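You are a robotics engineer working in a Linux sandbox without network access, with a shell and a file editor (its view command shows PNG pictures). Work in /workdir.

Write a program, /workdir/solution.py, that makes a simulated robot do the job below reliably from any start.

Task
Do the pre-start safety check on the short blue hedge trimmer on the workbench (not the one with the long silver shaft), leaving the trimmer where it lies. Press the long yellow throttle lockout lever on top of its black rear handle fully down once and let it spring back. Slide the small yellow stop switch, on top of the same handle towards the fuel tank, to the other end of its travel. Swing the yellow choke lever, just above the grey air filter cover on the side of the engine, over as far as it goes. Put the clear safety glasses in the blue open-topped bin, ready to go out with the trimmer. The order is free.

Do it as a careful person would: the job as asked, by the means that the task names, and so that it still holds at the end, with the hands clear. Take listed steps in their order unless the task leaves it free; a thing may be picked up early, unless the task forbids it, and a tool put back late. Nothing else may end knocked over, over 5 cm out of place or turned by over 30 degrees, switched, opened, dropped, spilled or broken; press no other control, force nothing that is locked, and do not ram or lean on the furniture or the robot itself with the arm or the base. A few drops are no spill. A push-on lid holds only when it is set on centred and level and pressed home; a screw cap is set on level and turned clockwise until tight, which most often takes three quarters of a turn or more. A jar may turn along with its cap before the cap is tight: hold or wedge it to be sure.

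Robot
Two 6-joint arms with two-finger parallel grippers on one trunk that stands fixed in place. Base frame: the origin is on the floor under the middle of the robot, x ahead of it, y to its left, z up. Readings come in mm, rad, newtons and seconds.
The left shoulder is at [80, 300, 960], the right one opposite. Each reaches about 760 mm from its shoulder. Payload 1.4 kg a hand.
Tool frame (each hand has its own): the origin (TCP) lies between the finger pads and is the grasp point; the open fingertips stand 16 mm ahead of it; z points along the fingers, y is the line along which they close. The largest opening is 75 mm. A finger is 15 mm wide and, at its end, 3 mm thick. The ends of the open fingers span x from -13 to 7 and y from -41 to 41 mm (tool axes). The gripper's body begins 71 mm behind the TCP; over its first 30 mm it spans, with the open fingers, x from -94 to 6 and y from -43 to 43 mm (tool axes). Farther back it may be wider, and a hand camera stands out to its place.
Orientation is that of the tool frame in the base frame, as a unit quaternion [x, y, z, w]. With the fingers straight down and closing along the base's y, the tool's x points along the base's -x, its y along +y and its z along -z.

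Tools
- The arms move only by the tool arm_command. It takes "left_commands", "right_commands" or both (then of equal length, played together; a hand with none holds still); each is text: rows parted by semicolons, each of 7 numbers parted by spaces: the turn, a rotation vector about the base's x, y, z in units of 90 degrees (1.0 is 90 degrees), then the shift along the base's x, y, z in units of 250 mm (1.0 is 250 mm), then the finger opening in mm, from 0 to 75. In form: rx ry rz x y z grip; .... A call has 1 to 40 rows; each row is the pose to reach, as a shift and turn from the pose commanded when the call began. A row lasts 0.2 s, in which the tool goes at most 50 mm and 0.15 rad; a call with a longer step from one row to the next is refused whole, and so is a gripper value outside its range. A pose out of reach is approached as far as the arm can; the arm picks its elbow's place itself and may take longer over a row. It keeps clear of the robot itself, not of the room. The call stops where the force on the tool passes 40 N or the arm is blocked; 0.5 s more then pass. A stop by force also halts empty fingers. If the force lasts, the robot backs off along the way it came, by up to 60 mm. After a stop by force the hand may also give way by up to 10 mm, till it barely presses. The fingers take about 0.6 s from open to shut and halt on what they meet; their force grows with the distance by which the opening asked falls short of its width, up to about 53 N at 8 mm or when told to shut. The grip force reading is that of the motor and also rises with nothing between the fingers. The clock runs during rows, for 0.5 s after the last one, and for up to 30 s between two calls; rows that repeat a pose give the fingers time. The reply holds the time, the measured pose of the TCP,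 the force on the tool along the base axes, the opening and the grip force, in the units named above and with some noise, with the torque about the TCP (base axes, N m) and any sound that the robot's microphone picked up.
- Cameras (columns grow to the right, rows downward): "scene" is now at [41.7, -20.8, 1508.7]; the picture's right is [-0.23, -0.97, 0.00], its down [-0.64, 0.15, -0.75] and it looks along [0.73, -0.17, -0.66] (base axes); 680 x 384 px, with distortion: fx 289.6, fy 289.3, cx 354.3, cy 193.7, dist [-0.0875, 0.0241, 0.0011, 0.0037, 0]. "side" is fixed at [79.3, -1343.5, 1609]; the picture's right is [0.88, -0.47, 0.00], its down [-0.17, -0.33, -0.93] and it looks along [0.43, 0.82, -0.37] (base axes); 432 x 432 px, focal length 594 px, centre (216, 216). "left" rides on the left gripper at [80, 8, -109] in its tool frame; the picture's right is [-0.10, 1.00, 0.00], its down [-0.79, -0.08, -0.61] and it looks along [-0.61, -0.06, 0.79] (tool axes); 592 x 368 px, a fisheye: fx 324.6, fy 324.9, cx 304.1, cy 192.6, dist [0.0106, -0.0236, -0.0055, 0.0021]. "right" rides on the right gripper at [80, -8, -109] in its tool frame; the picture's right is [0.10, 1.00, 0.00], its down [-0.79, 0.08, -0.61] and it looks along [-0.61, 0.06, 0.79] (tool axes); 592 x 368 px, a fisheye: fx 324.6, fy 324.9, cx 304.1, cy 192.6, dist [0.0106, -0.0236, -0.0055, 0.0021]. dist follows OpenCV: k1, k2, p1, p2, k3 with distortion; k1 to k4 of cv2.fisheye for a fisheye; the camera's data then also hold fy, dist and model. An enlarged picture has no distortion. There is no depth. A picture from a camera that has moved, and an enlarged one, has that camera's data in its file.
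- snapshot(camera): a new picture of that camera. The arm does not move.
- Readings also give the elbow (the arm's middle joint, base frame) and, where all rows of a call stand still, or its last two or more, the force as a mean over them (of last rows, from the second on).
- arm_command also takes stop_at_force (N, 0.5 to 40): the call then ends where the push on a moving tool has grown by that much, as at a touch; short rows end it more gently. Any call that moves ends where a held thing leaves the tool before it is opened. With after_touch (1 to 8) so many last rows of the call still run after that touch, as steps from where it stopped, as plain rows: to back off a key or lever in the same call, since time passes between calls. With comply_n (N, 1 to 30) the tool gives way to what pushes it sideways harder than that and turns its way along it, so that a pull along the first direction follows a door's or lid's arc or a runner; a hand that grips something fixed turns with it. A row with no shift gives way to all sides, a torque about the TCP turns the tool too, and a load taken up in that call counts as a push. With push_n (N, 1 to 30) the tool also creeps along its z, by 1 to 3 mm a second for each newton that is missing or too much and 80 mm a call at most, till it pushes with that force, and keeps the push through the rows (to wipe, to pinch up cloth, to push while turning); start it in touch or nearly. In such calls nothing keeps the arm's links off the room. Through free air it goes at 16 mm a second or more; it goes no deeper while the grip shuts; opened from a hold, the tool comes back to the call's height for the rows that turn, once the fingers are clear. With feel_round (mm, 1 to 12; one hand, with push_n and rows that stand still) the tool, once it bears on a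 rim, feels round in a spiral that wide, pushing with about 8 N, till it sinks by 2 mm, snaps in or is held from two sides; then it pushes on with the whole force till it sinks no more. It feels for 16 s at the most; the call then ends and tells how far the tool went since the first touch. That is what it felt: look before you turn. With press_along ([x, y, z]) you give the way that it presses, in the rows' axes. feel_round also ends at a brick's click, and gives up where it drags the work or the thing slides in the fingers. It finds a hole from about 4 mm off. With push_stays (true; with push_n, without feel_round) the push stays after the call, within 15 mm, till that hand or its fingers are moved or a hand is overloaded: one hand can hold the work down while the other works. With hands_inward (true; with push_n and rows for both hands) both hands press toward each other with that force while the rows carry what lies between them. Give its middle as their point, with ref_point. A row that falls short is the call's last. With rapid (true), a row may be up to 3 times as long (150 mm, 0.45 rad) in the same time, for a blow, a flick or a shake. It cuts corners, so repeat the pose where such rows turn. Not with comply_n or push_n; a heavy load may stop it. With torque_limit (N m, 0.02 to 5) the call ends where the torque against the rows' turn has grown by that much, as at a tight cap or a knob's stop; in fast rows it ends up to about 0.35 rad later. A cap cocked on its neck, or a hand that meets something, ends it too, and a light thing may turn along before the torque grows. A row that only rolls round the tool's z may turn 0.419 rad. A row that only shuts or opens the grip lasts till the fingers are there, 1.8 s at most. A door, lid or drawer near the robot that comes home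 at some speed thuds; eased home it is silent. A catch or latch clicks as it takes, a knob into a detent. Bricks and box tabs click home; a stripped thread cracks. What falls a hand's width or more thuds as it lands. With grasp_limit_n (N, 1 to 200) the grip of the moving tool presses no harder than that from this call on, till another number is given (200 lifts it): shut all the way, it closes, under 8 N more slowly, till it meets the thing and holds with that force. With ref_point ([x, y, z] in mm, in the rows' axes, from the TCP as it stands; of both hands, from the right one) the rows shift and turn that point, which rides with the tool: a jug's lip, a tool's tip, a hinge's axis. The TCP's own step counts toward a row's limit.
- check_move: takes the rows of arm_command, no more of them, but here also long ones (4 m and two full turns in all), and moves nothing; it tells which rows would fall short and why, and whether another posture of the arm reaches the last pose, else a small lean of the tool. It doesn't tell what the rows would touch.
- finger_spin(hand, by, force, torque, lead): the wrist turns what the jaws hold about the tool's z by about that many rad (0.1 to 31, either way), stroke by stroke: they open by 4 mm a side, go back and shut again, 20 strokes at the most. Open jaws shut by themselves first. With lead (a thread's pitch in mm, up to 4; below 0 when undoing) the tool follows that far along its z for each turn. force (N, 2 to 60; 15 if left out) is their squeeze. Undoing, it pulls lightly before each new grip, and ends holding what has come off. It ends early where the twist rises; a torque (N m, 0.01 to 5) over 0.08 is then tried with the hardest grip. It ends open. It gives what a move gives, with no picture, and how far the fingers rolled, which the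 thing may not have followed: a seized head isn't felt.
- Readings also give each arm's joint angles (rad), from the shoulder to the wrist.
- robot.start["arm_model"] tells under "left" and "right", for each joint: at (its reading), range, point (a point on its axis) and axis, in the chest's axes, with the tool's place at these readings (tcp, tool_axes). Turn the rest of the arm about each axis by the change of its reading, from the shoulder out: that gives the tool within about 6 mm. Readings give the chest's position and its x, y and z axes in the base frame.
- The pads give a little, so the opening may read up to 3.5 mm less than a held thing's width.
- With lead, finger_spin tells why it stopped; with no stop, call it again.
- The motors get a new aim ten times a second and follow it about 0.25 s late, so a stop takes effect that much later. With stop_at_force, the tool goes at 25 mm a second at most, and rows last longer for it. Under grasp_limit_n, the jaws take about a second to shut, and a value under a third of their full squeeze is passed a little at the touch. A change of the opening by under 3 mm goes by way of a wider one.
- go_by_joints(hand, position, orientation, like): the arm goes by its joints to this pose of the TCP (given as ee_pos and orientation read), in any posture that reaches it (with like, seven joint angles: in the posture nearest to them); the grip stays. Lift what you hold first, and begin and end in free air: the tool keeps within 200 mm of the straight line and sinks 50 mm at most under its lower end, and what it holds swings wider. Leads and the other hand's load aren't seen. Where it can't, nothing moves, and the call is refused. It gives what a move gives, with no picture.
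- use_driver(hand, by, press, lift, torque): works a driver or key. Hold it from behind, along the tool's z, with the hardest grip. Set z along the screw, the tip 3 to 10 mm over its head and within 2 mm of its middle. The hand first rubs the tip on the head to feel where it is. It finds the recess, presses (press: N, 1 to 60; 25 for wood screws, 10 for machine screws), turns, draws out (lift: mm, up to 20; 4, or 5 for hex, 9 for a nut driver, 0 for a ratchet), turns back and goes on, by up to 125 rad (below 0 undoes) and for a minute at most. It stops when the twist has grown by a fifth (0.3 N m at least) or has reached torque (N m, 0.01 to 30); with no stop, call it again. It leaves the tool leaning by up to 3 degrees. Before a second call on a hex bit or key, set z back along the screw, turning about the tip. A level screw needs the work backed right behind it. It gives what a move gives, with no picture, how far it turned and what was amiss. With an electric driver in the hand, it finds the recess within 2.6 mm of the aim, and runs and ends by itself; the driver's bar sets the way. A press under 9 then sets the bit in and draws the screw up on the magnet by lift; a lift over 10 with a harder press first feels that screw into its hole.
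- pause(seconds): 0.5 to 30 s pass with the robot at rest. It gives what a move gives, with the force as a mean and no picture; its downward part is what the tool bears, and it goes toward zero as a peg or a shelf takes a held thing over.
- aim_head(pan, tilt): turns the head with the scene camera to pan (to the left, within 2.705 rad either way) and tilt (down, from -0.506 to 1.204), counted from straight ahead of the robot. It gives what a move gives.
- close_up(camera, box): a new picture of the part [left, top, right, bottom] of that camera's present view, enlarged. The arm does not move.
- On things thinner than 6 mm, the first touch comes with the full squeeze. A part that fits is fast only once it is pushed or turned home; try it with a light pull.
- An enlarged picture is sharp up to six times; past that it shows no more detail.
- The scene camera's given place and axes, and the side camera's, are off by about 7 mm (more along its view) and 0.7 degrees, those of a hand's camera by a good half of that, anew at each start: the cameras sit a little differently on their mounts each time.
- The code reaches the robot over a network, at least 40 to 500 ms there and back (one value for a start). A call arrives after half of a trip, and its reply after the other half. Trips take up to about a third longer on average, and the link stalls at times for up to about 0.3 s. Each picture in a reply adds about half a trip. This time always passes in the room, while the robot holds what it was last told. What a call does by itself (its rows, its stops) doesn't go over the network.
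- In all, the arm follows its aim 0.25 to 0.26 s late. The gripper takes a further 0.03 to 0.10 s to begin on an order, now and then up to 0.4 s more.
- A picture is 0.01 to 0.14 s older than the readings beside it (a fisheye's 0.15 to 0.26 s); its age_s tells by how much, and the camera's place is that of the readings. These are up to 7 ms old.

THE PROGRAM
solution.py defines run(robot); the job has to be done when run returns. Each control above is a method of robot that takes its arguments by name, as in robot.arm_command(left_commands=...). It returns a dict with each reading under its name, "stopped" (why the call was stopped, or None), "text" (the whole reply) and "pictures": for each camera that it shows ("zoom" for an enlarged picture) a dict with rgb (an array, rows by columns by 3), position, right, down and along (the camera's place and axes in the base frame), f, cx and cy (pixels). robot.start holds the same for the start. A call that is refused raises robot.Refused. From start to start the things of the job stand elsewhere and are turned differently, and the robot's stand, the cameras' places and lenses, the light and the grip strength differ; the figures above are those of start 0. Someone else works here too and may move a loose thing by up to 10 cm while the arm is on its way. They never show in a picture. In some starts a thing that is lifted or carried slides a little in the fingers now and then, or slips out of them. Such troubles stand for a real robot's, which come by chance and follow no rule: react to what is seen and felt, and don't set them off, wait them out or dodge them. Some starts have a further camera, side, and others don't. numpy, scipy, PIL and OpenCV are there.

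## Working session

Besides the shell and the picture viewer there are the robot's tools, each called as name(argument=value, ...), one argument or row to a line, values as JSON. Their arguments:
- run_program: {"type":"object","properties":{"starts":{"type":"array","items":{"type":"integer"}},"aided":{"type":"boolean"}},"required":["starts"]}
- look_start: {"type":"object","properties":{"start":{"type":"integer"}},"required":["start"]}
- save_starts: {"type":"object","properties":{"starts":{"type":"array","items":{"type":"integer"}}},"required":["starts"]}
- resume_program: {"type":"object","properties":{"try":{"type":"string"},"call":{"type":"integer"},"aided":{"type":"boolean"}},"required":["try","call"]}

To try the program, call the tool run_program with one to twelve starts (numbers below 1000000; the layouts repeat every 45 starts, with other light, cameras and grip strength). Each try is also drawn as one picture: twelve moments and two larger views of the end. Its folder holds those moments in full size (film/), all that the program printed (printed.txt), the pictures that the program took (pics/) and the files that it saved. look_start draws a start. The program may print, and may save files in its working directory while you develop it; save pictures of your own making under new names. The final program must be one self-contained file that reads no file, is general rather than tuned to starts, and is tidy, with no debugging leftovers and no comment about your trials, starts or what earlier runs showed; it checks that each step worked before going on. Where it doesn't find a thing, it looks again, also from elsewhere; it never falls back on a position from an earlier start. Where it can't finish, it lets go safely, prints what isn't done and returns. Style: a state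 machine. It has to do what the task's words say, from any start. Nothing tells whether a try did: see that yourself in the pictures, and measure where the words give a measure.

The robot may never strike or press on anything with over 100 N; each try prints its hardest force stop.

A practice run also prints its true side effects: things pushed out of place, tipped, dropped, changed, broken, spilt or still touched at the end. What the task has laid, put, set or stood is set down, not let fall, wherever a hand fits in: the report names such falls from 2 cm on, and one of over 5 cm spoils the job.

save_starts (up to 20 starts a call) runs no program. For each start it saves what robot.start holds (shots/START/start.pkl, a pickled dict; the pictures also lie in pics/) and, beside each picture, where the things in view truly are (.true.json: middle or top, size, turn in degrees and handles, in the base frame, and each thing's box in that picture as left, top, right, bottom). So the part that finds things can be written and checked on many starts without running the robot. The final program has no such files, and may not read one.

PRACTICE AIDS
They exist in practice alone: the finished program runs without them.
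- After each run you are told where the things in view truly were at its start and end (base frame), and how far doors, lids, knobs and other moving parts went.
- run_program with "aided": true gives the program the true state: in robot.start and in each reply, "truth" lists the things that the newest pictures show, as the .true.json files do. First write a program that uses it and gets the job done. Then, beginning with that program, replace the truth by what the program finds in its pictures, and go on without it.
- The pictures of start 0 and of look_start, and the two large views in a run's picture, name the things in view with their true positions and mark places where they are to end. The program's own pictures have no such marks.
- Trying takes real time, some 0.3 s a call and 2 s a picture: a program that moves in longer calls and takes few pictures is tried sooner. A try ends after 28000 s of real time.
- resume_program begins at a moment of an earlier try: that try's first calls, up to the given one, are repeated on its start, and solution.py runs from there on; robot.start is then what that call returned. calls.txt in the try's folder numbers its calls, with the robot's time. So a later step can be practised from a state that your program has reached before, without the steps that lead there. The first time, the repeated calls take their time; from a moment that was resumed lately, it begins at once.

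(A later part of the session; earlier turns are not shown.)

```bash
cd /workdir/dev; ls; wc -l src/*.py; cat build.sh; cat src/10_geom.py
```

```text
ba.pkl
ba.py
ba0.pkl
bd.py
be.py
be2.py
be3.py
bh.py
bh2.py
bh3.py
bm.py
bn0.py
bn1.py
bn2.py
bn3.py
bs.pkl
bs0.py
bs1.py
bs2.py
bs3.py
build.sh
c1.py
c2.py
c3.py
c4.py
c5.py
c6.py
c7.py
cal.pkl
cal0.py
carve.py
cq.py
dr.py
e1.py
e10.py
e2.py
e3.py
e4.py
e5.py
e6.py
e7.py
e8.py
e9.py
ed.py
full.py
g2.py
gauge.py
gc.py
gl.pkl
gl0.py
gl1.py
gl2.py
gs.py
gt.py
hb.py
hb2.py
he.pkl
he.py
he2.py
ib.py
ib2.py
ib3.py
lay.py
lay2.py
lg.py
lh.py
lib0.py
lib1.py
lib2.py
lint.py
lo.py
lv.py
m0.png
m1.png
m2.png
m3.png
mont.py
nt.sh
o1.txt
o2.txt
off.pkl
off.py
old_40_job.py
ov.py
pl0.py
pl1.py
pl2.py
pl3.py
pl4.py
pl5.py
plA.txt
plB.txt
plB1.txt
plB2.txt
plC.txt
plD.txt
pl_0.txt
pl_1.txt
pl_2.txt
pl_3.txt
plc.py
pld.py
ps.py
reach.py
reach2.py
reach3.py
reg.py
screws.pkl
screws.py
sfm.py
sfm2.py
sfm3.py
sfm4.py
sfm_m.pkl
sfm_x.pkl
shapes.pkl
shp.py
sm.py
sol.py
sol_dev_keep.py
src
src_024
src_027
src_031
src_032pre
src_036
src_040
src_043
src_048
src_054
src_057
src_058
src_059
src_061
src_final1
st.py
sv0.py
sv1.pkl
sv1.py
sv2.py
sv3.py
t.py
t1.py
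t2.py
t3.py
t4.py
t5.py
t6.py
t7.py
t8.py
t9.py
tab.py
tb2.py
tp.py
truth.py
tt.py
tv.py
tv2.py
v.png
v2.png
va.png
vb.png
vp.py
vw.py
wd.py
xc.py
xd.py
xf.py
xf1.py
xg.py
xh.py
xp.py
xr.py
xs.py
xv.py
xv1.py
  269 src/10_geom.py
  134 src/15_fit.py
   95 src/20_trimmer.py
  139 src/25_things.py
  281 src/30_arm.py
  221 src/35_find.py
  246 src/38_plan.py
   38 src/39_controls.py
  501 src/50_job.py
   23 src/90_dev.py
 1947 total
#!/bin/bash
# usage: build.sh [experiment.py]  (keeps #DEV lines)   |   build.sh final
cd /workdir/dev
if [ "$1" = final ]; then cat src/*.py | grep -v '#DEV' > ../solution.py
else cat src/*.py $1 > ../solution.py; fi
cat src/*.py > sol.py
python3 -m py_compile ../solution.py
"""Pre-start safety check of the short hedge trimmer, and the safety glasses into the blue bin.

The head finds the things by fitting models of their shapes to its pictures; the hands then close in on them by their
own cameras. The state machine is `Job`, at the end. Lengths are in mm and angles in degrees unless said otherwise."""
import collections
import functools
import itertools

import cv2
import numpy as np
from scipy.interpolate import CubicSpline
from scipy.spatial.transform import Rotation

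UP = np.array([0.0, 0.0, 1.0])
BENCH_Z = 920.0


class Trouble(Exception):
    """A step could not be carried out."""


class Slip(Trouble):
    """A move ended because what the fingers held got away."""


# ---------------------------------------------------------------- geometry

def vec(*values):
    return np.array(values, float)


def norm(v):
    return np.linalg.norm(v, axis=-1)


def unit(v):
    return v / np.maximum(norm(v), 1e-9)[..., None]


def rotation(rotvec):
    return cv2.Rodrigues(np.asarray(rotvec, float))[0]


def rotvec_of(matrix):
    return Rotation.from_matrix(matrix).as_rotvec()


def turn(axis, degrees):
    """The matrix of a turn about an axis; a stack of them for an array of angles."""
    cross = np.cross(np.eye(3), np.eye(3)["xyz".index(axis)])
    angle = np.radians(degrees)[..., None, None]
    return np.eye(3) + np.sin(angle) * cross + (1 - np.cos(angle)) * (cross @ cross)


def apply(matrices, vectors):
    return np.einsum("...ij,...j->...i", matrices, vectors)


def orthonormal(matrix):
    u, _, vt = np.linalg.svd(np.asarray(matrix, float))
    return u @ vt


def bearing(v):
    return np.degrees(np.arctan2(v[..., 1], v[..., 0]))


def elevation(v):
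    return np.degrees(np.arctan2(v[..., 2], norm(v[..., :2])))


def tool_axes(heading, dip, roll=0.0):
    """Fingers pointing along `heading`, `dip` below level; at roll 0 the camera hangs below."""
    return turn("z", heading) @ turn("y", 90 + dip) @ turn("z", roll)


class Pose:
    """A rigid placement, or a stack of them; calling it takes points from its frame to the outer one."""

    def __init__(self, axes, origin):
        self.R = np.asarray(axes, float)
        self.p = np.asarray(origin, float)

    def __call__(self, points):
        points = np.asarray(points, float)
        return points @ self.R.swapaxes(-1, -2) + (self.p if points.ndim == 1 else self.p[..., None, :])

    def __matmul__(self, other):
        return Pose(self.R @ other.R, apply(self.R, other.p) + self.p)

    def __getitem__(self, index):
        return Pose(self.R[index], self.p[index])

    def local(self, points):
        return self.inverse()(points)

    def inverse(self):
        back = self.R.swapaxes(-1, -2)
        return Pose(back, -apply(back, self.p))

    def shifted(self, shift):
        return Pose(self.R, self.p + shift)

    def backed(self, distance):
        return self.shifted(-distance * self.R[..., 2])

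    def turned(self, matrix, about):
        return Pose(matrix @ self.R, about + matrix @ (self.p - about))

    @property
    def yaw(self):
        return bearing(self.R[:, 0])


def box_corners(centre, half, tilt=0.0):
    signs = np.array(list(itertools.product((-1, 1), repeat=3)))
    return signs * half @ turn("x", tilt).T + centre


def box_distance(points, boxes):
    """Signed distance from each point to the nearest of the boxes [x0, x1, y0, y1, z0, z1]."""
    nearest, coordinates = np.inf, np.moveaxis(points, -1, 0)
    for box in boxes:
        out = [np.maximum(low - c, c - high) for c, (low, high) in zip(coordinates, box.reshape(3, 2))]
        apart = np.sqrt(sum(np.maximum(o, 0) ** 2 for o in out))
        nearest = np.minimum(nearest, apart + np.minimum(np.maximum.reduce(out), 0))
    return nearest


def behind_boxes(eye, points, boxes):
    """Which of the points the boxes hide from the eye."""
    ray = (points - eye)[..., None, :] + 1e-9
    a, b = ((boxes[:, end::2] - eye[..., None, :]) / ray for end in (0, 1))
    enter, leave = np.minimum(a, b).max(-1), np.maximum(a, b).min(-1)
    return ((enter < leave) & (enter > 0) & (enter < 1)).any(-1)


# ---------------------------------------------------------------- pictures

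class View:
    """A picture together with the camera that took it."""

    def __init__(self, picture):
        self.rgb = np.asarray(picture["rgb"], np.float32)
        self.size = np.array(self.rgb.shape[1::-1])
        self.eye = np.array(picture["position"], float)
        self.axes = orthonormal([picture["right"], picture["down"], picture["along"]])
        self.focal = vec(picture["f"], picture.get("fy", picture["f"]))
        self.centre = vec(picture["cx"], picture["cy"])
        self.fisheye = picture.get("model") == "fisheye"
        self.dist = np.array(picture.get("dist", np.zeros(5)), float)
        self.blind = np.zeros(self.rgb.shape[:2], np.uint8)

    def yellow_edges(self):
        return edge_rating((self.rgb[..., :2].min(-1) - self.rgb[..., 2]) / 12, yellowness(self.rgb))

    def blue_edges(self):
        return edge_rating((self.rgb[..., 2] - self.rgb[..., 0]) / 12, blueness(self.rgb))

    def bin_edges(self):
        return edge_rating((self.rgb[..., 2] - self.rgb[..., 0]) / 12, 2 * coolness(self.rgb))

    def white_edges(self):
        level = 5 * np.log(self.rgb.min(-1) + 10)
        return edge_rating(level, level / 2)

    def project(self, points):
        x, y, z = np.moveaxis((np.asarray(points, float) - self.eye) @ self.axes.T, -1, 0)
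        if self.fisheye:
            r = np.hypot(x, y) + 1e-9
            angle = np.arctan2(r, z)
            scale = angle * np.polyval([*self.dist[3::-1], 1], np.minimum(angle, 1.3) ** 2) / r
            u, v = x * scale, y * scale
        else:
            k1, k2, p1, p2, k3 = self.dist
            x, y = (np.clip(c / np.maximum(z, 1e-3), -3, 3) for c in (x, y))
            r2 = x * x + y * y
            radial = np.polyval([k3, k2, k1, 1], np.minimum(r2, 3))
            u = x * radial + 2 * p1 * x * y + p2 * (r2 + 2 * x * x)
            v = y * radial + p1 * (r2 + 2 * y * y) + 2 * p2 * x * y
        return np.stack([u, v], -1) * self.focal + self.centre

    def rays(self, pixels):
        flat = ((np.asarray(pixels, float) - self.centre) / self.focal).reshape(-1, 1, 2)
        undistort = cv2.fisheye.undistortPoints if self.fisheye else cv2.undistortPoints
        flat = undistort(flat, np.eye(3), self.dist).reshape(-1, 2)
        return unit(np.c_[flat, np.ones(len(flat))] @ self.axes)

    def on_level(self, pixels, z):
        """Where the rays through the pixels meet the level plane at height z."""
        rays = self.rays(pixels)
        return self.eye + rays * ((z - self.eye[2]) / np.minimum(rays[:, 2], -1e-3))[:, None]

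    def facing(self, point):
        """The camera's axes, turned to look at the point."""
        along = unit(point - self.eye)
        right = unit(np.cross(self.axes[1], along))
        return np.array([right, np.cross(along, right), along])

    def pixels_per_mm(self, points):
        offset = np.asarray(points, float) - self.eye
        return self.focal[0] / (norm(offset) if self.fisheye else np.abs(offset @ self.axes[2]))

    def box_round(self, point, width):
        """A part of the picture, about `width` mm wide, round the point."""
        half = self.size * min(0.49, width * self.pixels_per_mm(point) / self.size[0] / 2)
        middle = np.clip(self.project(point), half, self.size - half)
        return np.r_[middle - half, middle + half].astype(int).tolist()

    def silhouette(self, corners, radius):
        """A mask of the convex body that has these corners and is rounded by the radius."""
        mask, hull = np.zeros_like(self.blind), cv2.convexHull((16 * self.project(corners)).astype(np.int32))
        cv2.fillConvexPoly(mask, hull, 1, shift=4)
        return cv2.polylines(mask, [hull], True, 1, max(1, int(2 * radius * self.pixels_per_mm(corners[0]))), shift=4)

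    def shows(self, pixels, margin=2):
        inside = ((pixels >= margin) & (pixels <= self.size - 1 - margin)).all(-1)
        return inside & (sample(self.blind, pixels, cv2.INTER_NEAREST) == 0)


def sample(image, pixels, how=cv2.INTER_LINEAR):
    """The image's values at an array of pixel positions; zero outside it."""
    shape, count = pixels.shape[:-1], pixels[..., 0].size
    grid = np.zeros(((count // 1000 + 1) * 1000, 2), np.float32)
    grid[:count] = pixels.reshape(-1, 2)
    values = cv2.remap(image, grid.reshape(-1, 1000, 2), None, how)
    return values.reshape(-1, *image.shape[2:])[:count].reshape(shape + image.shape[2:])


def ramp(values, low, high):
    return np.clip((values - low) / (high - low), 0, 1).astype(np.float32)


def blur(image, sigma):
    return cv2.GaussianBlur(image, (0, 0), sigma)


def yellowness(rgb):
    r, g, b = np.moveaxis(rgb, -1, 0)
    return ramp((np.minimum(r, g) - b) / (g + 12), 0.42, 0.6) * ramp(g / (r + 5), 0.5, 0.6)


def blueness(rgb):
    r, _, b = np.moveaxis(rgb, -1, 0)
    return ramp((b - r) / (b + 15), 0.12, 0.3)


def coolness(rgb):
    """One for blue and zero for wood; a blue wall that mirrors the wood lies between."""
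    r, _, b = np.moveaxis(rgb, -1, 0)
    return (blueness(rgb) + ramp((b - r) / (b + 15), -0.45, -0.1)) / 2


def darkness(rgb):
    value = rgb.max(-1)
    return ramp(value / np.percentile(value, 80), 0.4, 0.22)


def peak_of(scores):
    """The (column, row) of the highest score, to a fraction of a cell, or None at the border."""
    row, col = np.unravel_index(scores.argmax(), scores.shape)
    if not (0 < row < scores.shape[0] - 1 and 0 < col < scores.shape[1] - 1):
        return None
    lines = scores[row, col - 1:col + 2], scores[row - 1:row + 2, col]
    return vec(col, row) + [0.5 * (a - c) / min(a - 2 * b + c, -1e-9) for a, b, c in lines]
```

```bash
cd /workdir/dev; cat src/30_arm.py
```

```text
# ---------------------------------------------------------------- arms
#
# A posture is six joint angles in degrees: swing, shoulder, elbow, wrist pitch, wrist yaw, roll.

LIMITS = vec([-145, 145], [-60, 115], [24, 172], [-85, 85], [-85, 85], [-115, 115])
SHOULDER, UPPER_ARM, FOREARM, WRIST_LINK = vec(20, 0, 0), vec(0, 0, 264), vec(-60, 0, 245), vec(0, 0, 74)
WRIST = vec(-44, 0, -166.3)    # where the last two joints meet, in the tool frame
TIP = vec(6, 0, 16)            # the lower corner of the shut fingertips, in the tool frame
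HAND_CAMERA = vec(80, 0, -109)
PLAY = vec(0.13, 0.4, 0.32, 0.32, 0.24, 0.2)    # how far each joint trails its aim through friction
FOLDED, TUCKED, RAISED = (-17, 83, 79, 0, 0), (-38, 142, 0, 0, 0), (-17, 83, -5, 0, 0)


def at_tip(axes, tip):
    return Pose(axes, tip - axes @ TIP)


def hand_spheres(gap):
    """The hand as spheres [x, y, z, radius] in the tool frame."""
    finger = [(13, [1], 3), (0, [3, -9], 3), (-15, [1, -12, -24], 5),
              (-35, [-4, -25, -45], 10), (-58, [-8, -35, -60, -80], 15)]
    spheres = [[x, side * (gap / 2 + half), z, half]
               for z, xs, half in finger for x in xs for side in (-1, 1)]
    spheres += [[x, y, -86, 20] for x in (-78, -44, -10) for y in (-32, 0, 32)]
    spheres += [[-44, 0, z, 36] for z in (-120, -145, -166)]
    spheres += [[80, 0, -112, 26], [45, 0, -118, 14], [15, 0, -118, 14]]
    return np.array(spheres, float)


def outside_fingers(points, gap):
    """How far points in the tool frame lie outside the wedge that two fingers and their gap make up."""
    x, y, back = points[..., 0], np.abs(points[..., 1]), TIP[2] - points[..., 2]
    edge = np.interp(back, [0, 16, 31, 51, 74], [-5, -13, -29, -55, -95])
    return np.max([-back, x - 7, (edge - x) / 1.25, y - gap / 2 - 2.5 - back / 4], 0)


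def between(a, b, share):
    return Pose(rotation(rotvec_of(b.R @ a.R.T) * share) @ a.R, a.p + (b.p - a.p) * share)


def rows_needed(a, b, step, twist=0.115):
    return max(norm(b.p - a.p) / step, norm(rotvec_of(b.R @ a.R.T)) / min(twist, step / 150))


def rows_through(start, goals, *limits):
    """Poses on the straight way through the goals, no farther apart than the limits allow."""
    poses = []
    for a, b in zip([start, *goals], goals):
        count = max(1, int(np.ceil(rows_needed(a, b, *limits))))
        poses += [between(a, b, (i + 1) / count) for i in range(count)]
    return poses


class Arm:
    """One arm with its gripper and camera; poses are given as the readings give them."""

    def __init__(self, robot, side):
        self.robot, self.side = robot, side
        outward = 1 if side == "left" else -1
        self.base = robot.start["chest position"] + vec(60, 300 * outward, 0)
        self.rests = [(70 * outward, *FOLDED), (-30 * outward, *TUCKED), (105 * outward, *FOLDED)]
        self.camera_shift = self.view = None
        self.lead = np.zeros(6)
        self.read(robot.start)
        self.grip = float(np.clip(self.gap, 0, 75))
        self.aim, self.trail = self.pose, []    # the pose as commanded, and earlier ones to go back by
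        self.first_view = self.pose, View(robot.start["pictures"][side])
        mask_hand(self.first_view[1], self.pose, 20)

    def forward(self, q):
        """The tool's pose in this posture, and the places of the elbow and the two wrist joints."""
        q = np.moveaxis(q, -1, 0)
        plane = turn("z", q[0])
        pitches = plane @ turn("y", np.cumsum(q[1:4], 0))
        links = [axes @ link for axes, link in zip(pitches, (UPPER_ARM, FOREARM, WRIST_LINK))]
        joints = self.base + plane @ SHOULDER + np.cumsum(links, 0)
        axes = pitches[-1] @ turn("x", q[4]) @ turn("z", q[5])
        return Pose(axes, joints[-1] - axes @ WRIST), joints

    def posture_at(self, pose):
        """The posture that puts the tool there, whatever the joints' limits; NaN if much too far."""
        wrist = pose(WRIST) - self.base
        back = turn("z", -bearing(wrist))
        axes = back @ pose.R
        pitch = (bearing(axes[..., ::-2, 2]) + 60) % 360 - 60
        yaw, roll = -np.degrees(np.arcsin(np.clip(axes[..., 1, 2], -1, 1))), bearing(axes[..., 1, 1::-1])
        end = apply(back, wrist) - SHOULDER - turn("y", pitch) @ WRIST_LINK
        a, b, c = norm(UPPER_ARM), norm(FOREARM), norm(end)
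        cosine = (c * c - a * a - b * b) / (2 * a * b)
        bend = np.arccos(np.where(cosine < 1.1, np.clip(cosine, -1, 1), np.nan))
        shoulder = bearing(end[..., ::-2]) - np.degrees(np.arctan2(b * np.sin(bend), a + b * np.cos(bend)))
        elbow = np.degrees(bend) - bearing(FOREARM[::-2])
        return np.stack([bearing(wrist), shoulder, elbow, pitch - shoulder - elbow, yaw, roll], -1)

    def ease(self, pose):
        """How many degrees the tightest joint has to spare there; below zero if out of reach."""
        q = self.posture_at(pose)
        return np.nan_to_num(np.minimum(q - LIMITS[:, 0], LIMITS[:, 1] - q).min(-1), nan=-90)

    def raised(self, pose, height):
        """The pose after the shoulder alone has lifted the fingertips by about `height` mm."""
        angle = np.degrees(height / norm((pose(TIP) - self.base)[..., :2]))
        return self.forward(self.posture_at(pose) - angle[..., None] * np.eye(6)[1])[0]

    def pointing_at(self, point):
        """The pose that brings the fingertips nearest to the point by the wrist alone."""
        q, wrist = self.posture_at(self.pose), np.eye(6)[3:5]
        slope = np.stack([self.forward(q + e)[0](TIP) - self.pose(TIP) for e in wrist], 1)
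        return self.forward(q + np.linalg.lstsq(slope, point - self.pose(TIP), rcond=None)[0] @ wrist)[0]

    def spheres(self, pose, gap):
        """The hand and forearm as centres in the base frame and radii."""
        hand = hand_spheres(gap)
        elbow, end, wrist = self.forward(self.posture_at(pose))[1]
        forearm = np.stack([*np.linspace(wrist, end, 3), *np.linspace(end, elbow, 6)[1:]], -2)
        return np.concatenate([pose(hand[:, :3]), forearm], -2), np.r_[hand[:, 3], np.full(8, 38)]

    def can_see(self, points):
        """Which points in the tool frame the hand's camera shows, past the nearly shut fingers."""
        pose, view = self.first_view
        return view.shows(view.project(pose(points)))

    def read(self, reply):
        own = {key[len(self.side) + 1:]: value for key, value in reply.items()
               if key.startswith(self.side + "_")}
        self.pose = Pose(Rotation.from_quat(own["orientation"]).as_matrix(), own["ee_pos"])
        self.force = np.array(own["wrist_force"], float)  #DEV
        self.gap = own["finger_gap"]

    def lead_on(self, poses):
        """The poses with each joint led a little in the way that it turns, to make up for friction, and drawn
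        in where the arm would be all but stretched."""
        aims, first, q = [], self.lead, self.posture_at(self.pose)
        for pose in poses:
            q, before = self.posture_at(pose), q
            q = q + max(0, 29 - q[2]) * vec(0, -0.49, 1, -0.51, 0, 0)
            if np.isfinite(q - before).all():
                play = PLAY + vec(0, 0.6, 0, 0, 0, 0) * max(0, np.sin(np.radians(q[1])))
                self.lead = np.clip(self.lead + 3 * (q - before), -play, play)
                pose = self.forward(q + self.lead - first)[0]
            aims.append(pose)
        return aims

    def play(self, poses, grip=None, **options):
        """Runs the poses as rows."""
        self.grip = self.grip if grip is None else grip
        origin, poses = self.pose, rows_through(self.pose, self.lead_on(poses), 49, 0.145)
        for first in range(0, len(poses), 40):
            part = poses[first:first + 40]
            rows = [np.r_[rotvec_of(pose.R @ origin.R.T) / (np.pi / 2), (pose.p - origin.p) / 250,
                          self.grip] for pose in part]
            text = "; ".join(" ".join(f"{value:.5f}" for value in row) for row in rows)
            reply = self.robot.arm_command(**{self.side + "_commands": text}, **options)
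            self.read(reply)
            self.reply = reply  #DEV
            if "out of reach" in reply["text"] or reply["stopped"]: note("  !!", reply["stopped"], [l for l in reply["text"].split("\n") if "out of reach" in l])  #DEV
            if "sound" in reply["text"].lower(): note("  ~~", [l for l in reply["text"].split("\n") if "sound" in l.lower()])  #DEV
            c = getattr(self, "cmd", origin); self.cmd = self.pose if reply["stopped"] else Pose(part[-1].R @ origin.R.T @ c.R, c.p + part[-1].p - origin.p)  #DEV
            with open("cmd.txt", "a") as f: print(self.side, *self.cmd.p, *rotvec_of(self.cmd.R), *self.pose.p, *rotvec_of(self.pose.R), *self.lead, *self.base, *reply[self.side + "_joint angles"], bool(reply["stopped"]), file=f)  #DEV
            if reply["stopped"]:
                self.aim = self.pose
                kind = Slip if "left the tool" in reply["stopped"] else Trouble
                raise kind(f"the {self.side} arm was stopped: {reply['stopped']}")
            self.aim = Pose(part[-1].R @ origin.R.T @ self.aim.R, self.aim.p + part[-1].p - origin.p)
            origin = part[-1]

    def move(self, *goals, step=35, hold=0, **options):
        """Straight through the goals, at most `step` mm a row."""
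        if not all(np.isfinite(goal.p).all() for goal in goals):
            raise Trouble(f"the place is out of the {self.side} arm's reach")
        self.play(rows_through(self.pose, goals + goals[-1:] * hold, step), **options)

    def set_fingers(self, grip, force=200):
        try:
            self.move(self.pose, grip=grip, hold=3, grasp_limit_n=force)
        except Slip:    # a control that gives way between the fingers can end the squeeze early
            self.move(self.pose, grip=grip, hold=3, grasp_limit_n=force)

    def mark(self):
        """Notes this pose as a step on the way out of a tight place."""
        if not self.trail:
            self.aim = self.pose
        self.trail.append(self.aim)

    def steer(self, *goals, step=12):
        """As move, after a mark: any push that has built up since then is taken off on the way."""
        self.pose = self.aim
        self.move(*goals, step=step)

    def retrace(self):
        """Goes back through the noted poses."""
        if self.trail:
            way, self.trail = self.trail[::-1], []
            self.steer(*way)

    def path(self, *postures):
        """The tool's poses on the way through the postures, evenly by the joints."""
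        q = [self.posture_at(self.pose)]
        for goal in np.array(postures, float):
            coarse = self.forward(np.linspace(q[-1], goal, 9))[0]
            count = 8 * max(rows_needed(coarse[i], coarse[i + 1], 38) for i in range(8))
            q += list(np.linspace(q[-1], goal, int(np.ceil(count - 1e-3)) + 1)[1:])
        return self.forward(np.array(q[1:] or q))[0]

    def mask(self, view):
        """Marks blind what the hand and the forearm may hide in another camera's picture."""
        centres, radii = self.spheres(self.pose, self.gap)
        for pixel, size in zip(view.project(centres), (radii + 22) * view.pixels_per_mm(centres)):
            cv2.circle(view.blind, pixel.astype(int).tolist(), int(size), 1, -1)

    def look(self):
        self.view = self.view_from(self.robot.snapshot(camera=self.side), self.side)
        return self.view

    def zoom(self, point, width):
        """An enlarged part of the last view, about `width` mm wide, round the point."""
        return self.view_from(self.robot.close_up(camera=self.side, box=self.view.box_round(point, width)), "zoom")

    def view_from(self, reply, name):
        """A picture from the hand's camera, with the part that the hand covers marked blind."""
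        LAST["truth"] = reply.get("truth", [])  #DEV
        view = View(reply["pictures"][name])
        view.eye = view.eye + self.pose.R @ self.camera_shift
        mask_hand(view, self.pose, self.gap)
        return view


def mask_hand(view, tool, gap):
    finger = vec([7, 0, 16], [-5, 0, 16], [7, 3, 16], [7, 11, -15], [7, 0, -50], [7, 30, -50],
                 [-75, 0, -50], [-75, 30, -50])
    parts = [(finger + [0, gap / 2, 0]) * [1, side, 1] for side in (-1, 1)]
    parts.append(box_corners([-44, 0, -80], [50, 24 + gap / 2, 10]))
    for corners in parts:
        hull = cv2.convexHull(view.project(tool(corners)).round().astype(np.int32))
        cv2.fillConvexPoly(view.blind, hull, 1)
        cv2.polylines(view.blind, [hull], True, 1, 8)


def camera_shift(view, tool, gap):
    """How far the hand's camera sits off its given place, judged by the two open fingertips."""
    shade, rows, sides = np.log(view.rgb[..., 1] + 10), [], []
    size = int(9 * view.pixels_per_mm(tool.p))
    for side in (-1, 1):
        underside = (vec([6, 0, 16], [6, 2, 16], [7, 10, -20], [7, 0, -20]) + [0, gap / 2, 0]) * [1, side, 1]
        corners = view.project(tool(underside))
        apex = corners[:2].mean(0)
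        pattern = np.full((2 * size + 1, 2 * size + 1), 255, np.uint8)
        cv2.fillConvexPoly(pattern, (16 * (corners - apex + size)).astype(np.int32), 0, cv2.LINE_AA, 4)
        around = span(2.2 * size, 1)
        patch = cv2.getRectSubPix(shade, (len(around), len(around)), apex.tolist())
        scores = cv2.matchTemplate(patch, pattern.astype(np.float32), cv2.TM_CCOEFF_NORMED)
        peak = peak_of(scores)
        if peak is None or scores.max() < 0.6:
            return None
        ray = view.rays(apex + peak - (len(scores) - 1) / 2)[0] @ tool.R
        rows.append(np.eye(3) - np.outer(ray, ray))
        sides.append(rows[-1] @ (underside[:2].mean(0) - tool.local(view.eye)))
    return np.linalg.lstsq(np.vstack(rows), np.concatenate(sides), rcond=None)[0]


class Head:
    def __init__(self, robot):
        self.robot = robot
        self.view = View(robot.start["pictures"]["scene"])

    def face(self, point):
        """Turns to the point and returns the whole view."""
        direction = unit(point - self.view.eye)
        self.robot.aim_head(pan=float(np.radians(bearing(direction))), tilt=min(1.2, float(np.arcsin(-direction[2]))))
        self.view = View(self.robot.snapshot(camera="scene")["pictures"]["scene"])
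        return self.view

    def zoom(self, point, width):
        """An enlarged picture, about `width` mm wide, round the point."""
        if not self.view.shows(self.view.project(point), self.view.size[1] / 4):
            self.face(point)
        reply = self.robot.close_up(camera="scene", box=self.view.box_round(point, width))
        LAST["truth"] = reply.get("truth", [])  #DEV
        return View(reply["pictures"]["zoom"])
```

```bash
cd /workdir/dev; cat src/50_job.py
```

```text
# ---------------------------------------------------------------- the job

class Job:
    """A state machine: each state is a method that returns the next one, or None at the end."""

    TASKS = {"glasses": "putting the safety glasses in the bin", "lever": "pressing the throttle lockout lever",
             "switch": "sliding the stop switch", "choke": "swinging the choke lever"}
    TRIES = 10       # for each task
    PATIENCE = 16    # troubles in all

    def __init__(self, robot):
        self.robot = robot
        self.arms = [Arm(robot, side) for side in ("left", "right")]
        self.head = Head(robot)
        self.trimmer, self.bin = Trimmer(), Bin()
        self.glasses = Glasses(self.trimmer)
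        self.done = dict.fromkeys(self.TASKS, False)
        self.tries, self.troubles = collections.Counter(), 0
        self.sighted = {}       # where each thing was found
        self.arm = None         # the arm at work
        self.edge = None        # a frame on the bench's front edge
        self.plan = None        # how it is to take the glasses to the bin
        self.grips_tried = []   # the hand's poses for picking them up so far
        self.taken_at = None    # where it picked them up, while it holds them

    # ---- states

    def stow(self):
        """Brings the hands up from in front of the bench."""
        self.trimmer.pose = self.trimmer.guess(self.head.view)
        for arm in self.arms:
            x, y, z = arm.pose.p
            arm.move(Pose(arm.pose.R, [x - 15, y, max(z, BENCH_Z + 90)]))
            arm.play(arm.path((arm.posture_at(arm.pose)[0], *FOLDED)))
        return self.survey

    def survey(self):
        """Rests the arms, finds the trimmer and reads how its switch and choke stand."""
        for arm in self.arms:
            self.clear_view(arm)
        self.arm = None
        self.head.face(self.work_area().mean(0))
        if not self.find(self.trimmer, self.head, self.wide_views()):
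            raise Trouble("the trimmer could not be found")
        self.done.update({name: self.trimmer.states[name] > 0.91 for name in ("switch", "choke")})
        return self.next_task

    def next_task(self):
        states = {"glasses": self.find_glasses, "lever": self.press_lever,
                  "switch": self.slide_switch, "choke": self.swing_choke}
        for task, state in states.items():
            if not self.done[task] and self.tries[task] < self.TRIES:
                self.tries[task] += 1
                note("TASK", task, self.tries[task])  #DEV
                return state
        return self.finish

    def find_glasses(self):
        glasses = self.glasses
        glasses.forget()
        if not self.find(self.bin, self.head, self.wide_views()):
            raise Trouble("the bin could not be found")
        if not self.find(glasses, self.head, self.close_views()):
            arm = self.take_up(self.arms_near(self.bin)[0])
            self.find(glasses, arm, self.hand_views(arm))
        if glasses.pose and not self.bin.holds(glasses.pose(GLASSES_MIDDLE)):
            return self.plan_glasses
        return self.inspect_bin

    def plan_glasses(self):
        room, glasses = self.room(self.glasses), self.glasses.pose
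        self.edge = bench_edge(self.head.face(glasses.p), self.trimmer.pose)
        spots = free_spots(self.edge, room, glasses)
        self.plan = Transfer(self.arms_near(self.bin), room, glasses, self.bin.pose, spots, self.grips_tried)
        self.take_up(self.plan.arm)
        return self.slide_glasses if self.plan.sliding else self.pick_glasses

    def slide_glasses(self):
        self.grasp(45)
        self.let_go(self.arm.raised(self.taken_at, 4), self.taken_at)
        return self.survey

    def pick_glasses(self):
        arm, plan = self.arm, self.plan
        offset = self.grasp(25)
        arm.move(arm.raised(self.taken_at, 10), arm.raised(self.taken_at, 55), step=12)
        self.check_load(arm.look())
        if not plan.stage:
            return self.carry_glasses
        self.set_down(plan.stage.shifted(offset))
        return self.survey

    def carry_glasses(self):
        """Takes the glasses to where the hand has a good view of the bin, keeping them over the bench if it can."""
        arm, plan = self.arm, self.plan
        hover = arm.posture_at(plan.over_bin(HOVERS[0]))

        def cost(pose):
            outside = max(0, 60 - self.edge.local(pose(plan.load.p))[0])
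            return norm(arm.posture_at(pose) - hover) / 100 + outside / 150 - self.bin_framed(pose)

        self.check_load(self.view_bin(cost))
        self.aim_release(0.7)
        return self.place_glasses

    def place_glasses(self):
        """Comes down in steps, checking the glasses and the bin at each one."""
        arm, plan = self.arm, self.plan
        self.travel(arm, arm.posture_at(plan.over_bin(HOVERS[0])))
        for above, height in zip(HOVERS[:1] + HOVERS, HOVERS):
            arm.move(plan.over_bin(above), plan.over_bin(height), step=15)
            arm.mark()
            view = arm.look()
            self.check_load(view)
            if self.bin_was_moved():
                arm.retrace()
                plan.renew(self.room(self.glasses), self.bin.pose)
                return self.carry_glasses
            if self.bin.track(view, 20):
                self.aim_release(0.3)
        self.let_go(plan.over_bin(HOVERS[-1]), plan.over_bin(-5))
        return self.inspect_bin

    def inspect_bin(self):
        """Looks into the bin, and again from elsewhere for the parts of its floor that were hidden."""
        self.take_up(self.arms_near(self.bin)[0])
        eyes = []

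        def cost(pose):
            eye = pose(HAND_CAMERA)
            repeats = sum(norm(eye - earlier) < 100 for earlier in eyes)
            return repeats - self.bin.floor_seen(eye, *eyes) - self.bin_framed(pose) / (1 + 2 * len(eyes))

        for _ in range(3):
            view = self.view_bin(cost, 75)
            self.done["glasses"] = self.bin.shows_glasses(view)
            note(GLASSES_TRUE())  #DEV
            if self.done["glasses"]:
                return self.next_task
            eyes.append(view.eye)
        raise Trouble("the glasses are not seen in the bin")

    def press_lever(self):
        arm, trimmer = self.approach("lever", LEVER_GAP), self.trimmer
        for force in (15, 25):
            arm.set_fingers(0, force)
            self.done["lever"] = abs(arm.gap - HANDLE_GAP) < 4 and not trimmer.lever_is_up(arm.look())
            note("gap", arm.gap, self.done["lever"], TRUE())  #DEV
            if self.done["lever"]:
                break
        arm.set_fingers(LEVER_GAP)
        arm.retrace()
        if not self.done["lever"]:
            raise Trouble("the lockout lever did not go all the way down")
        if not trimmer.lever_is_up(self.look(trimmer, PARTS["lever"][0].mean(0), 8)):
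            raise Trouble("the lockout lever was not seen to spring back")
        return self.next_task

    def slide_switch(self):
        arm, trimmer = self.approach("switch", SWITCH_GAP), self.trimmer
        arm.set_fingers(0, 10)
        note("gap", arm.gap)  #DEV
        arm.set_fingers(SWITCH_GAP - 6)
        arm.retrace()
        view = self.look(trimmer, PARTS["switch"][0].mean(0), 8, unsure=["switch"])
        trimmer.states["switch"] = trimmer.state_of(view, "switch")
        self.done["switch"] = trimmer.states["switch"] > 0.8
        if not self.done["switch"]:
            raise Trouble("the stop switch did not go all the way")
        return self.next_task

    def swing_choke(self):
        """Leans the finger on the lever's end and draws it outwards at an even height; the survey checks it."""
        arm, frame = self.approach("choke", CHOKE_GAP), self.trimmer.pose
        del arm.trail[1:]    # straight out afterwards, so as not to brush the lever back
        hooked = arm.pose.turned(rotation(np.radians(8) * frame.R[:, 0]), arm.pose(RIGHT_TIP))
        arm.move(hooked.shifted((30 - 12 * self.trimmer.states["choke"]) * frame.R[:, 1]), step=6)
        for x in range(-68, -97, -3):
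            tip = frame.local(arm.pose(RIGHT_TIP))
            note("  push", tip.round(), arm.force.round())  #DEV
            push = np.clip([x - tip[0], 2, CHOKE_HEIGHT - tip[2]], [-5, 0, -3], [0, 2, 1])
            arm.move(arm.pose.shifted(frame.R @ push))
        arm.move(arm.pose.shifted(-15 * frame.R[:, 0]), step=8)
        arm.retrace()
        return self.survey

    def recover(self):
        """Lets go safely and backs away."""
        if self.arm:
            if self.arm.gap < EMPTY_GAP:
                self.taken_at = None
            if not self.taken_at and self.arm.grip == 0:
                self.arm.set_fingers(min(75, self.arm.gap + 18))
            self.arm.retrace()
            if self.taken_at:
                self.set_down(self.taken_at)
        return self.survey if self.troubles < self.PATIENCE else self.finish

    def finish(self):
        if self.arm:
            self.travel(self.arm, self.arm.rests[0])
        return None

    def state_after(self, trouble):
        print(f"Trouble: {trouble}.")
        note("TROUBLE", trouble)  #DEV
        self.troubles += 1
        return self.recover if self.troubles < self.PATIENCE + 3 else None

    def report(self):
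        undone = [words for task, words in self.TASKS.items() if not self.done[task]]
        print(f"Not done: {'; '.join(undone)}." if undone else "The whole job is done.")

    # ---- looking round

    def find(self, thing, camera, views):
        if any(thing.search(view, camera) for view in views):
            self.sighted[thing] = thing.pose
            return True
        return False

    def work_area(self):
        """Points round the trimmer and what lies near it, which the head should be able to see."""
        return self.trimmer.pose(grid_of([-200, 0], np.linspace(-650, 200, 8), [40]))

    def wide_views(self):
        yield self.head.view
        for heading in (0, -45, 45, -80, 80):
            yield self.head.face(turn("z", heading) @ [650, 0, BENCH_Z])

    def bench_places(self):
        """Places all over the bench, starting from between the trimmer and the bin."""
        middle = (self.trimmer.pose.p + self.bin.pose.p) / 2 - 120 * self.trimmer.pose.R[:, 0]
        offsets = sorted(grid_of([0, 250], span(700, 350), [0]), key=norm)
        return [middle + self.trimmer.pose.R @ offset for offset in offsets]

    def close_views(self):
        return (self.head.zoom(place, 620) for place in self.bench_places())

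    def hand_views(self, arm):
        """Views of the nearer places from the hand, for what glare or clutter hides from the head."""
        for place in self.bench_places()[:4]:
            for pose in self.viewpoints(place, (45, 35, 55, 25), (380, 330, 440))[:1]:
                self.travel(arm, arm.posture_at(pose), 75)
                yield arm.look()

    def viewpoints(self, point, rises, distances, turns=(0,), rolls=(0,), squints=(0,)):
        """Poses in free air and easy reach from which the hand's camera shows the point beyond the fingertips,
        or with a squint to one side of them."""
        arm, (rise, distance, aside, roll, squint) = self.arm, grid_of(rises, distances, turns, rolls, squints).T
        sight = tool_axes(bearing(point - arm.base) + aside, rise, roll)
        axes = sight @ turn("x", squint) @ turn("y", 20)
        poses = Pose(axes, point - distance[:, None] * sight[:, :, 2] - axes @ HAND_CAMERA)
        poses = poses[(arm.ease(poses) > 8) & (arm.posture_at(poses)[:, 2] > 42)]
        return poses[self.leeways(arm, poses).min(0) > 45]

    # ---- moving about

    def room(self, *without):
        return [BENCH] + [(thing.pose, thing.boxes) for thing in (self.trimmer, self.bin, self.glasses)
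                          if thing.pose and thing not in without]

    def leeways(self, arm, poses):
        """How near the arm and its load come to each thing (rows) at each of the poses (columns)."""
        laden = arm is self.arm and self.taken_at
        centres, radii = arm.spheres(poses, 0 if laden else max(arm.gap, 40))
        if laden:
            centres = np.hstack([centres, poses(self.plan.load(GLASSES))])
            radii = np.r_[radii, np.full(len(GLASSES), 2)]
        room = self.room(self.bin, self.glasses if laden else None)
        room += [(self.bin.pose, BIN_BLOCK)] if self.bin.pose else []
        return np.array([clearance([item], centres, radii) for item in room])

    def travel(self, arm, posture, grip=None):
        """To the posture, by that one of several ways which best keeps clear of things."""
        ends = np.array([arm.posture_at(arm.pose), posture], float)
        if not np.isfinite(ends).all():
            raise Trouble(f"the place is out of the {arm.side} arm's reach")
        ways = [[*(ends - np.outer(lifts, np.eye(6)[1])), posture] for lifts in grid_of(*[[0, 8, 16, 28]] * 2)]
        if not self.taken_at:
            ways += [[(ends[1, 0], *FOLDED), posture], [*[(swing, *FOLDED) for swing in ends[:, 0]], posture]]

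        def cost(path):
            return (np.maximum(60 - self.leeways(arm, path), 0) ** 2).sum() + 60 * len(path.p)

        best = min((arm.path(*way) for way in ways), key=cost)
        note("  travel", arm.side, len(best.p), self.leeways(arm, best).min(1).round())  #DEV
        arm.play(best, grip)

    def clear_view(self, arm):
        """Rests the arm where it hides least of the work from the head."""
        sights = np.linspace(self.head.view.eye, self.work_area(), 25)

        def hiding(posture):
            pose, joints = arm.forward(vec(*posture))
            links = np.vstack([np.linspace(arm.base, joints[0], 4), arm.spheres(pose, 0)[0][::3]])
            return self.leeways(arm, pose).min() < 50, (norm(sights[:, :, None] - links).min((0, 2)) < 90).sum()

        self.rest(arm, min(arm.rests, key=hiding))

    def rest(self, arm, posture):
        if np.abs(arm.posture_at(arm.pose) - posture).max() > 5:
            self.travel(arm, posture)

    def arms_near(self, thing):
        return sorted(self.arms, key=lambda arm: norm(thing.pose.p - arm.base))

    def take_up(self, arm):
        """Makes this the arm at work and folds the other one aside."""
        if arm is not self.arm:
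            other, = set(self.arms) - {arm}
            self.rest(other, other.rests[0])
            self.arm = arm
            ARM[0] = arm  #DEV
        if arm.camera_shift is None:
            self.calibrate(arm)
        return arm

    def calibrate(self, arm):
        """Holds the open hand up against the ceiling to find where its camera sits."""
        for swing in (0, 25, -25):
            self.travel(arm, (self.trimmer.pose.yaw + swing, *RAISED), 75)
            picture = self.robot.close_up(camera=arm.side, box=[174, 20, 434, 280])["pictures"]["zoom"]
            shift = camera_shift(View(picture), arm.pose, arm.gap)
            note("shift", arm.side, shift if shift is None else shift.round(1))  #DEV
            if shift is not None and norm(shift) < 20:
                arm.camera_shift = shift
                return
        raise Trouble(f"the {arm.side} camera does not show the fingertips")

    # ---- working by the hand's camera

    def look(self, thing, target, reach=0, **options):
        view = self.arm.look()
        if not thing.track(view, target, reach, **options):
            raise Trouble(f"the {thing.name} could not be recognised from the hand")
        return view

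    def bring(self, thing, goal, tolerance, step=15, frame=np.eye(3)):
        """Brings the hand to a pose in the thing's frame by sight; `frame` turns that frame to the tolerance's."""
        arm, strain = self.arm, np.zeros(3)

        def error(pose):
            return frame @ (goal(TIP) - thing.pose.local(pose(TIP)))

        arm.mark()
        for attempt in range(15):
            before = norm(error(arm.pose))
            pose = arm.pointing_at(thing.pose(goal(TIP)))
            if attempt == 0 or (np.abs(error(pose)) > 0.8 * tolerance).any():
                pose = thing.pose @ goal
            q0, e0, lead0 = arm.posture_at(arm.pose), error(arm.pose), arm.lead  #DEV
            arm.move(pose, step=step)
            note("   bring", attempt, e0.round(), error(arm.pose).round(), "want", (arm.posture_at(pose) - q0).round(1), "got", (arm.posture_at(arm.pose) - q0).round(1), "lead", (arm.lead - lead0).round(1), arm.force.round())  #DEV
            strain = strain + error(arm.pose) if norm(error(arm.pose)) > 0.7 * before else np.zeros(3)
            if norm(strain) > 14:
                break
            if attempt % 3 == 2 or (np.abs(error(arm.pose)) < 0.8 * tolerance).all():
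                self.look(thing, goal(TIP))
                if (np.abs(error(arm.pose)) < tolerance).all():
                    return
        raise Trouble(f"the hand could not be lined up with the {thing.name}")

    def approach(self, control, grip):
        """Takes the arm that reaches the control best along its route; returns that arm."""
        trimmer, (route_of, skews) = self.trimmer, ROUTES[control]

        def comfort(option):
            arm, skew = option
            ease = min(arm.ease(self.sighted[trimmer] @ pose) for pose, _ in route_of(skew))
            return min(ease, 12) - abs(skew) / 3 + (arm is self.arm)

        arm, skew = max(itertools.product(self.arms, skews), key=comfort)
        note(control, arm.side, skew, round(comfort((arm, skew))))  #DEV
        route = route_of(skew)
        target = route[-1][0](TIP)
        if norm(self.take_up(arm).pose.p - trimmer.pose(target)) > 185:
            trimmer.pose, middle = self.sighted[trimmer], target * [1, 0.75, 0.85]
            for pose in self.viewpoints(trimmer.pose(middle), (20, 10, 30), (330, 380, 290, 450))[:1]:
                self.travel(arm, arm.posture_at(pose), grip)
                self.look(trimmer, middle, 45)
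        self.travel(arm, arm.posture_at(trimmer.pose @ route[0][0]), grip)
        self.look(trimmer, target, 35)
        for pose, tolerance in route[1:]:
            self.bring(trimmer, pose, tolerance, step=max(6, min(15, norm(trimmer.pose(pose.p) - arm.pose.p) / 3)))
        return arm

    # ---- handling the glasses

    def grasp(self, margin):
        """Grips the glasses as planned and notes where they would be `margin` clear of things.

        Returns how far from the planned place the hand has found them."""
        arm, glasses, plan = self.arm, self.glasses, self.plan
        planned, frame = glasses.pose @ plan.grip, turn("x", plan.rest)
        self.travel(arm, arm.posture_at(held_off(planned, STAND_OFF)), plan.gap)
        self.grips_tried.append(planned)
        self.look(glasses, plan.grip.p, 24)
        self.bring(glasses, held_off(plan.grip, 32, frame[2]), vec(6, 3.5, 4), frame=frame)
        self.bring(glasses, plan.grip, vec(6, 5, 4), step=10, frame=frame)
        arm.set_fingers(0, 15)
        note("gap", arm.gap)  #DEV
        if arm.gap < EMPTY_GAP:
            raise Trouble("the fingers missed the glasses")
        arm.trail = []
        self.taken_at = arm.pose.shifted(way_out(arm, plan.room, self.edge, planned, plan.load, margin))
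        return arm.pose.p - planned.p

    def view_bin(self, cost, grip=None):
        """A picture in which the hand has recognised the bin, from a viewpoint of low cost."""
        arm, middle = self.arm, self.bin.pose([0, 0, 45])
        poses = self.viewpoints(middle, range(20, 90, 8), (280, 320, 360, 410),
                                turns=span(45, 15), rolls=span(90, 30), squints=span(25, 25))
        costs = np.array([cost(pose) for pose in poses])
        for _ in range(min(4, len(costs))):
            pose = poses[costs.argmin()]
            note("  view", len(costs), costs.min().round(2), self.bin_framed(pose).round(2), arm.posture_at(pose).round())  #DEV
            self.travel(arm, arm.posture_at(pose), grip)
            view = arm.look()
            if self.bin.track(view, 110):
                return view
            costs += norm(poses(HAND_CAMERA) - pose(HAND_CAMERA)) < 100
        raise Trouble("the bin could not be recognised from the hand")

    def bin_framed(self, pose):
        """How much of the bin the hand's camera would show from there, past the fingers and their load."""
        edges = pose.local(self.bin.pose(BIN_EDGES[:, :3]))
        seen = self.arm.can_see(edges)
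        if self.taken_at:
            seen &= ~behind_boxes(self.plan.load.local(HAND_CAMERA), self.plan.load.local(edges), Glasses.boxes)
        return seen.mean()

    def bin_was_moved(self):
        """Has the head look past the arm at the bin, and notes its place if that has changed."""
        before = self.sighted[self.bin]
        view = self.head.zoom(before(BIN_MIDDLE), 680)
        self.arm.mask(view)
        pose, overlap, share = self.bin.fit(view, before, 100, span(24, 12))
        pose = grounded(view, self.bin.steadied(view, pose, before), np.zeros((1, 3)))
        moved = overlap > 0.7 and share > 0.55 and norm(pose(BIN_INSIDE) - before(BIN_INSIDE)).max() > 18
        log(self.bin, view, pose, f"watch {overlap:.2f}/{share:.2f} d={norm(pose(BIN_INSIDE) - before(BIN_INSIDE)).max():.0f} {moved}", True)  #DEV
        if moved:
            self.bin.pose = self.sighted[self.bin] = pose
        return moved

    def aim_release(self, freedom):
        """Adapts the plan to the bin as just seen, which looks tilted as much as the hand is; the way to it is not."""
        seen, upright = self.bin.pose @ self.plan.release, turn("z", self.sighted[self.bin].yaw) @ self.bin.pose.R.T
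        self.bin.pose = self.bin.pose.shifted(seen.turned(upright, self.arm.pose.p).p - seen.p)
        room = [(self.bin.pose, np.vstack([BIN_BOXES, GROUND])), (self.trimmer.pose, TRIMMER_BOXES)]
        self.plan.adapt(room, self.bin.pose, freedom)

    def check_load(self, view):
        """Makes sure that the glasses are still held, and sees how they sit in the fingers."""
        arm, glasses = self.arm, self.glasses
        note("  load", arm.gap, GLASSES_TRUE())  #DEV
        if arm.gap < EMPTY_GAP:
            raise Trouble("the glasses slipped out of the fingers")
        glasses.pose = arm.pose @ self.plan.load
        eye, points = self.bin.pose.local(view.eye), self.bin.pose.local(glasses.pose(GLASSES))
        if behind_boxes(eye, points, BIN_BOXES).mean() < 0.1:
            glasses.track_held(view, arm.pose)
            self.plan.load = arm.pose.inverse() @ glasses.pose

    def let_go(self, above, pose):
        """Sets the glasses down at the pose, and feels just over them that they do not hang on a finger."""
        arm = self.arm
        arm.move(above, step=15)
        for back, up in ((0, 48), (48, 0), (55, 25), (0, 0)):
            arm.steer(pose, step=8)
            note("release", (pose.p - arm.pose.p).round(1), arm.gap, arm.force); arm.look(); note(GLASSES_TRUE())  #DEV
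            arm.set_fingers(self.plan.gap)
            if back or up:
                arm.steer(arm.raised(arm.pose.backed(back), up), step=10)
                arm.set_fingers(0, 15)
                note("gap", arm.gap)  #DEV
                if arm.gap < EMPTY_GAP:
                    break
        self.taken_at = None
        self.glasses.forget()
        arm.retrace()

    def set_down(self, pose):
        """Sets the glasses down on the bench, with the hand at this pose."""
        arm = self.arm
        self.travel(arm, arm.posture_at(arm.raised(pose, 80)))
        arm.mark()
        self.let_go(arm.raised(pose, 45), arm.raised(pose, -4))


def run(robot):
    job = Job(robot)
    state = job.stow
    while state:
        try:
            state = state()
        except (Trouble, robot.Refused, ValueError, IndexError, cv2.error) as trouble:    # a fit may break down too
            state = job.state_after(trouble)
    job.report()
```

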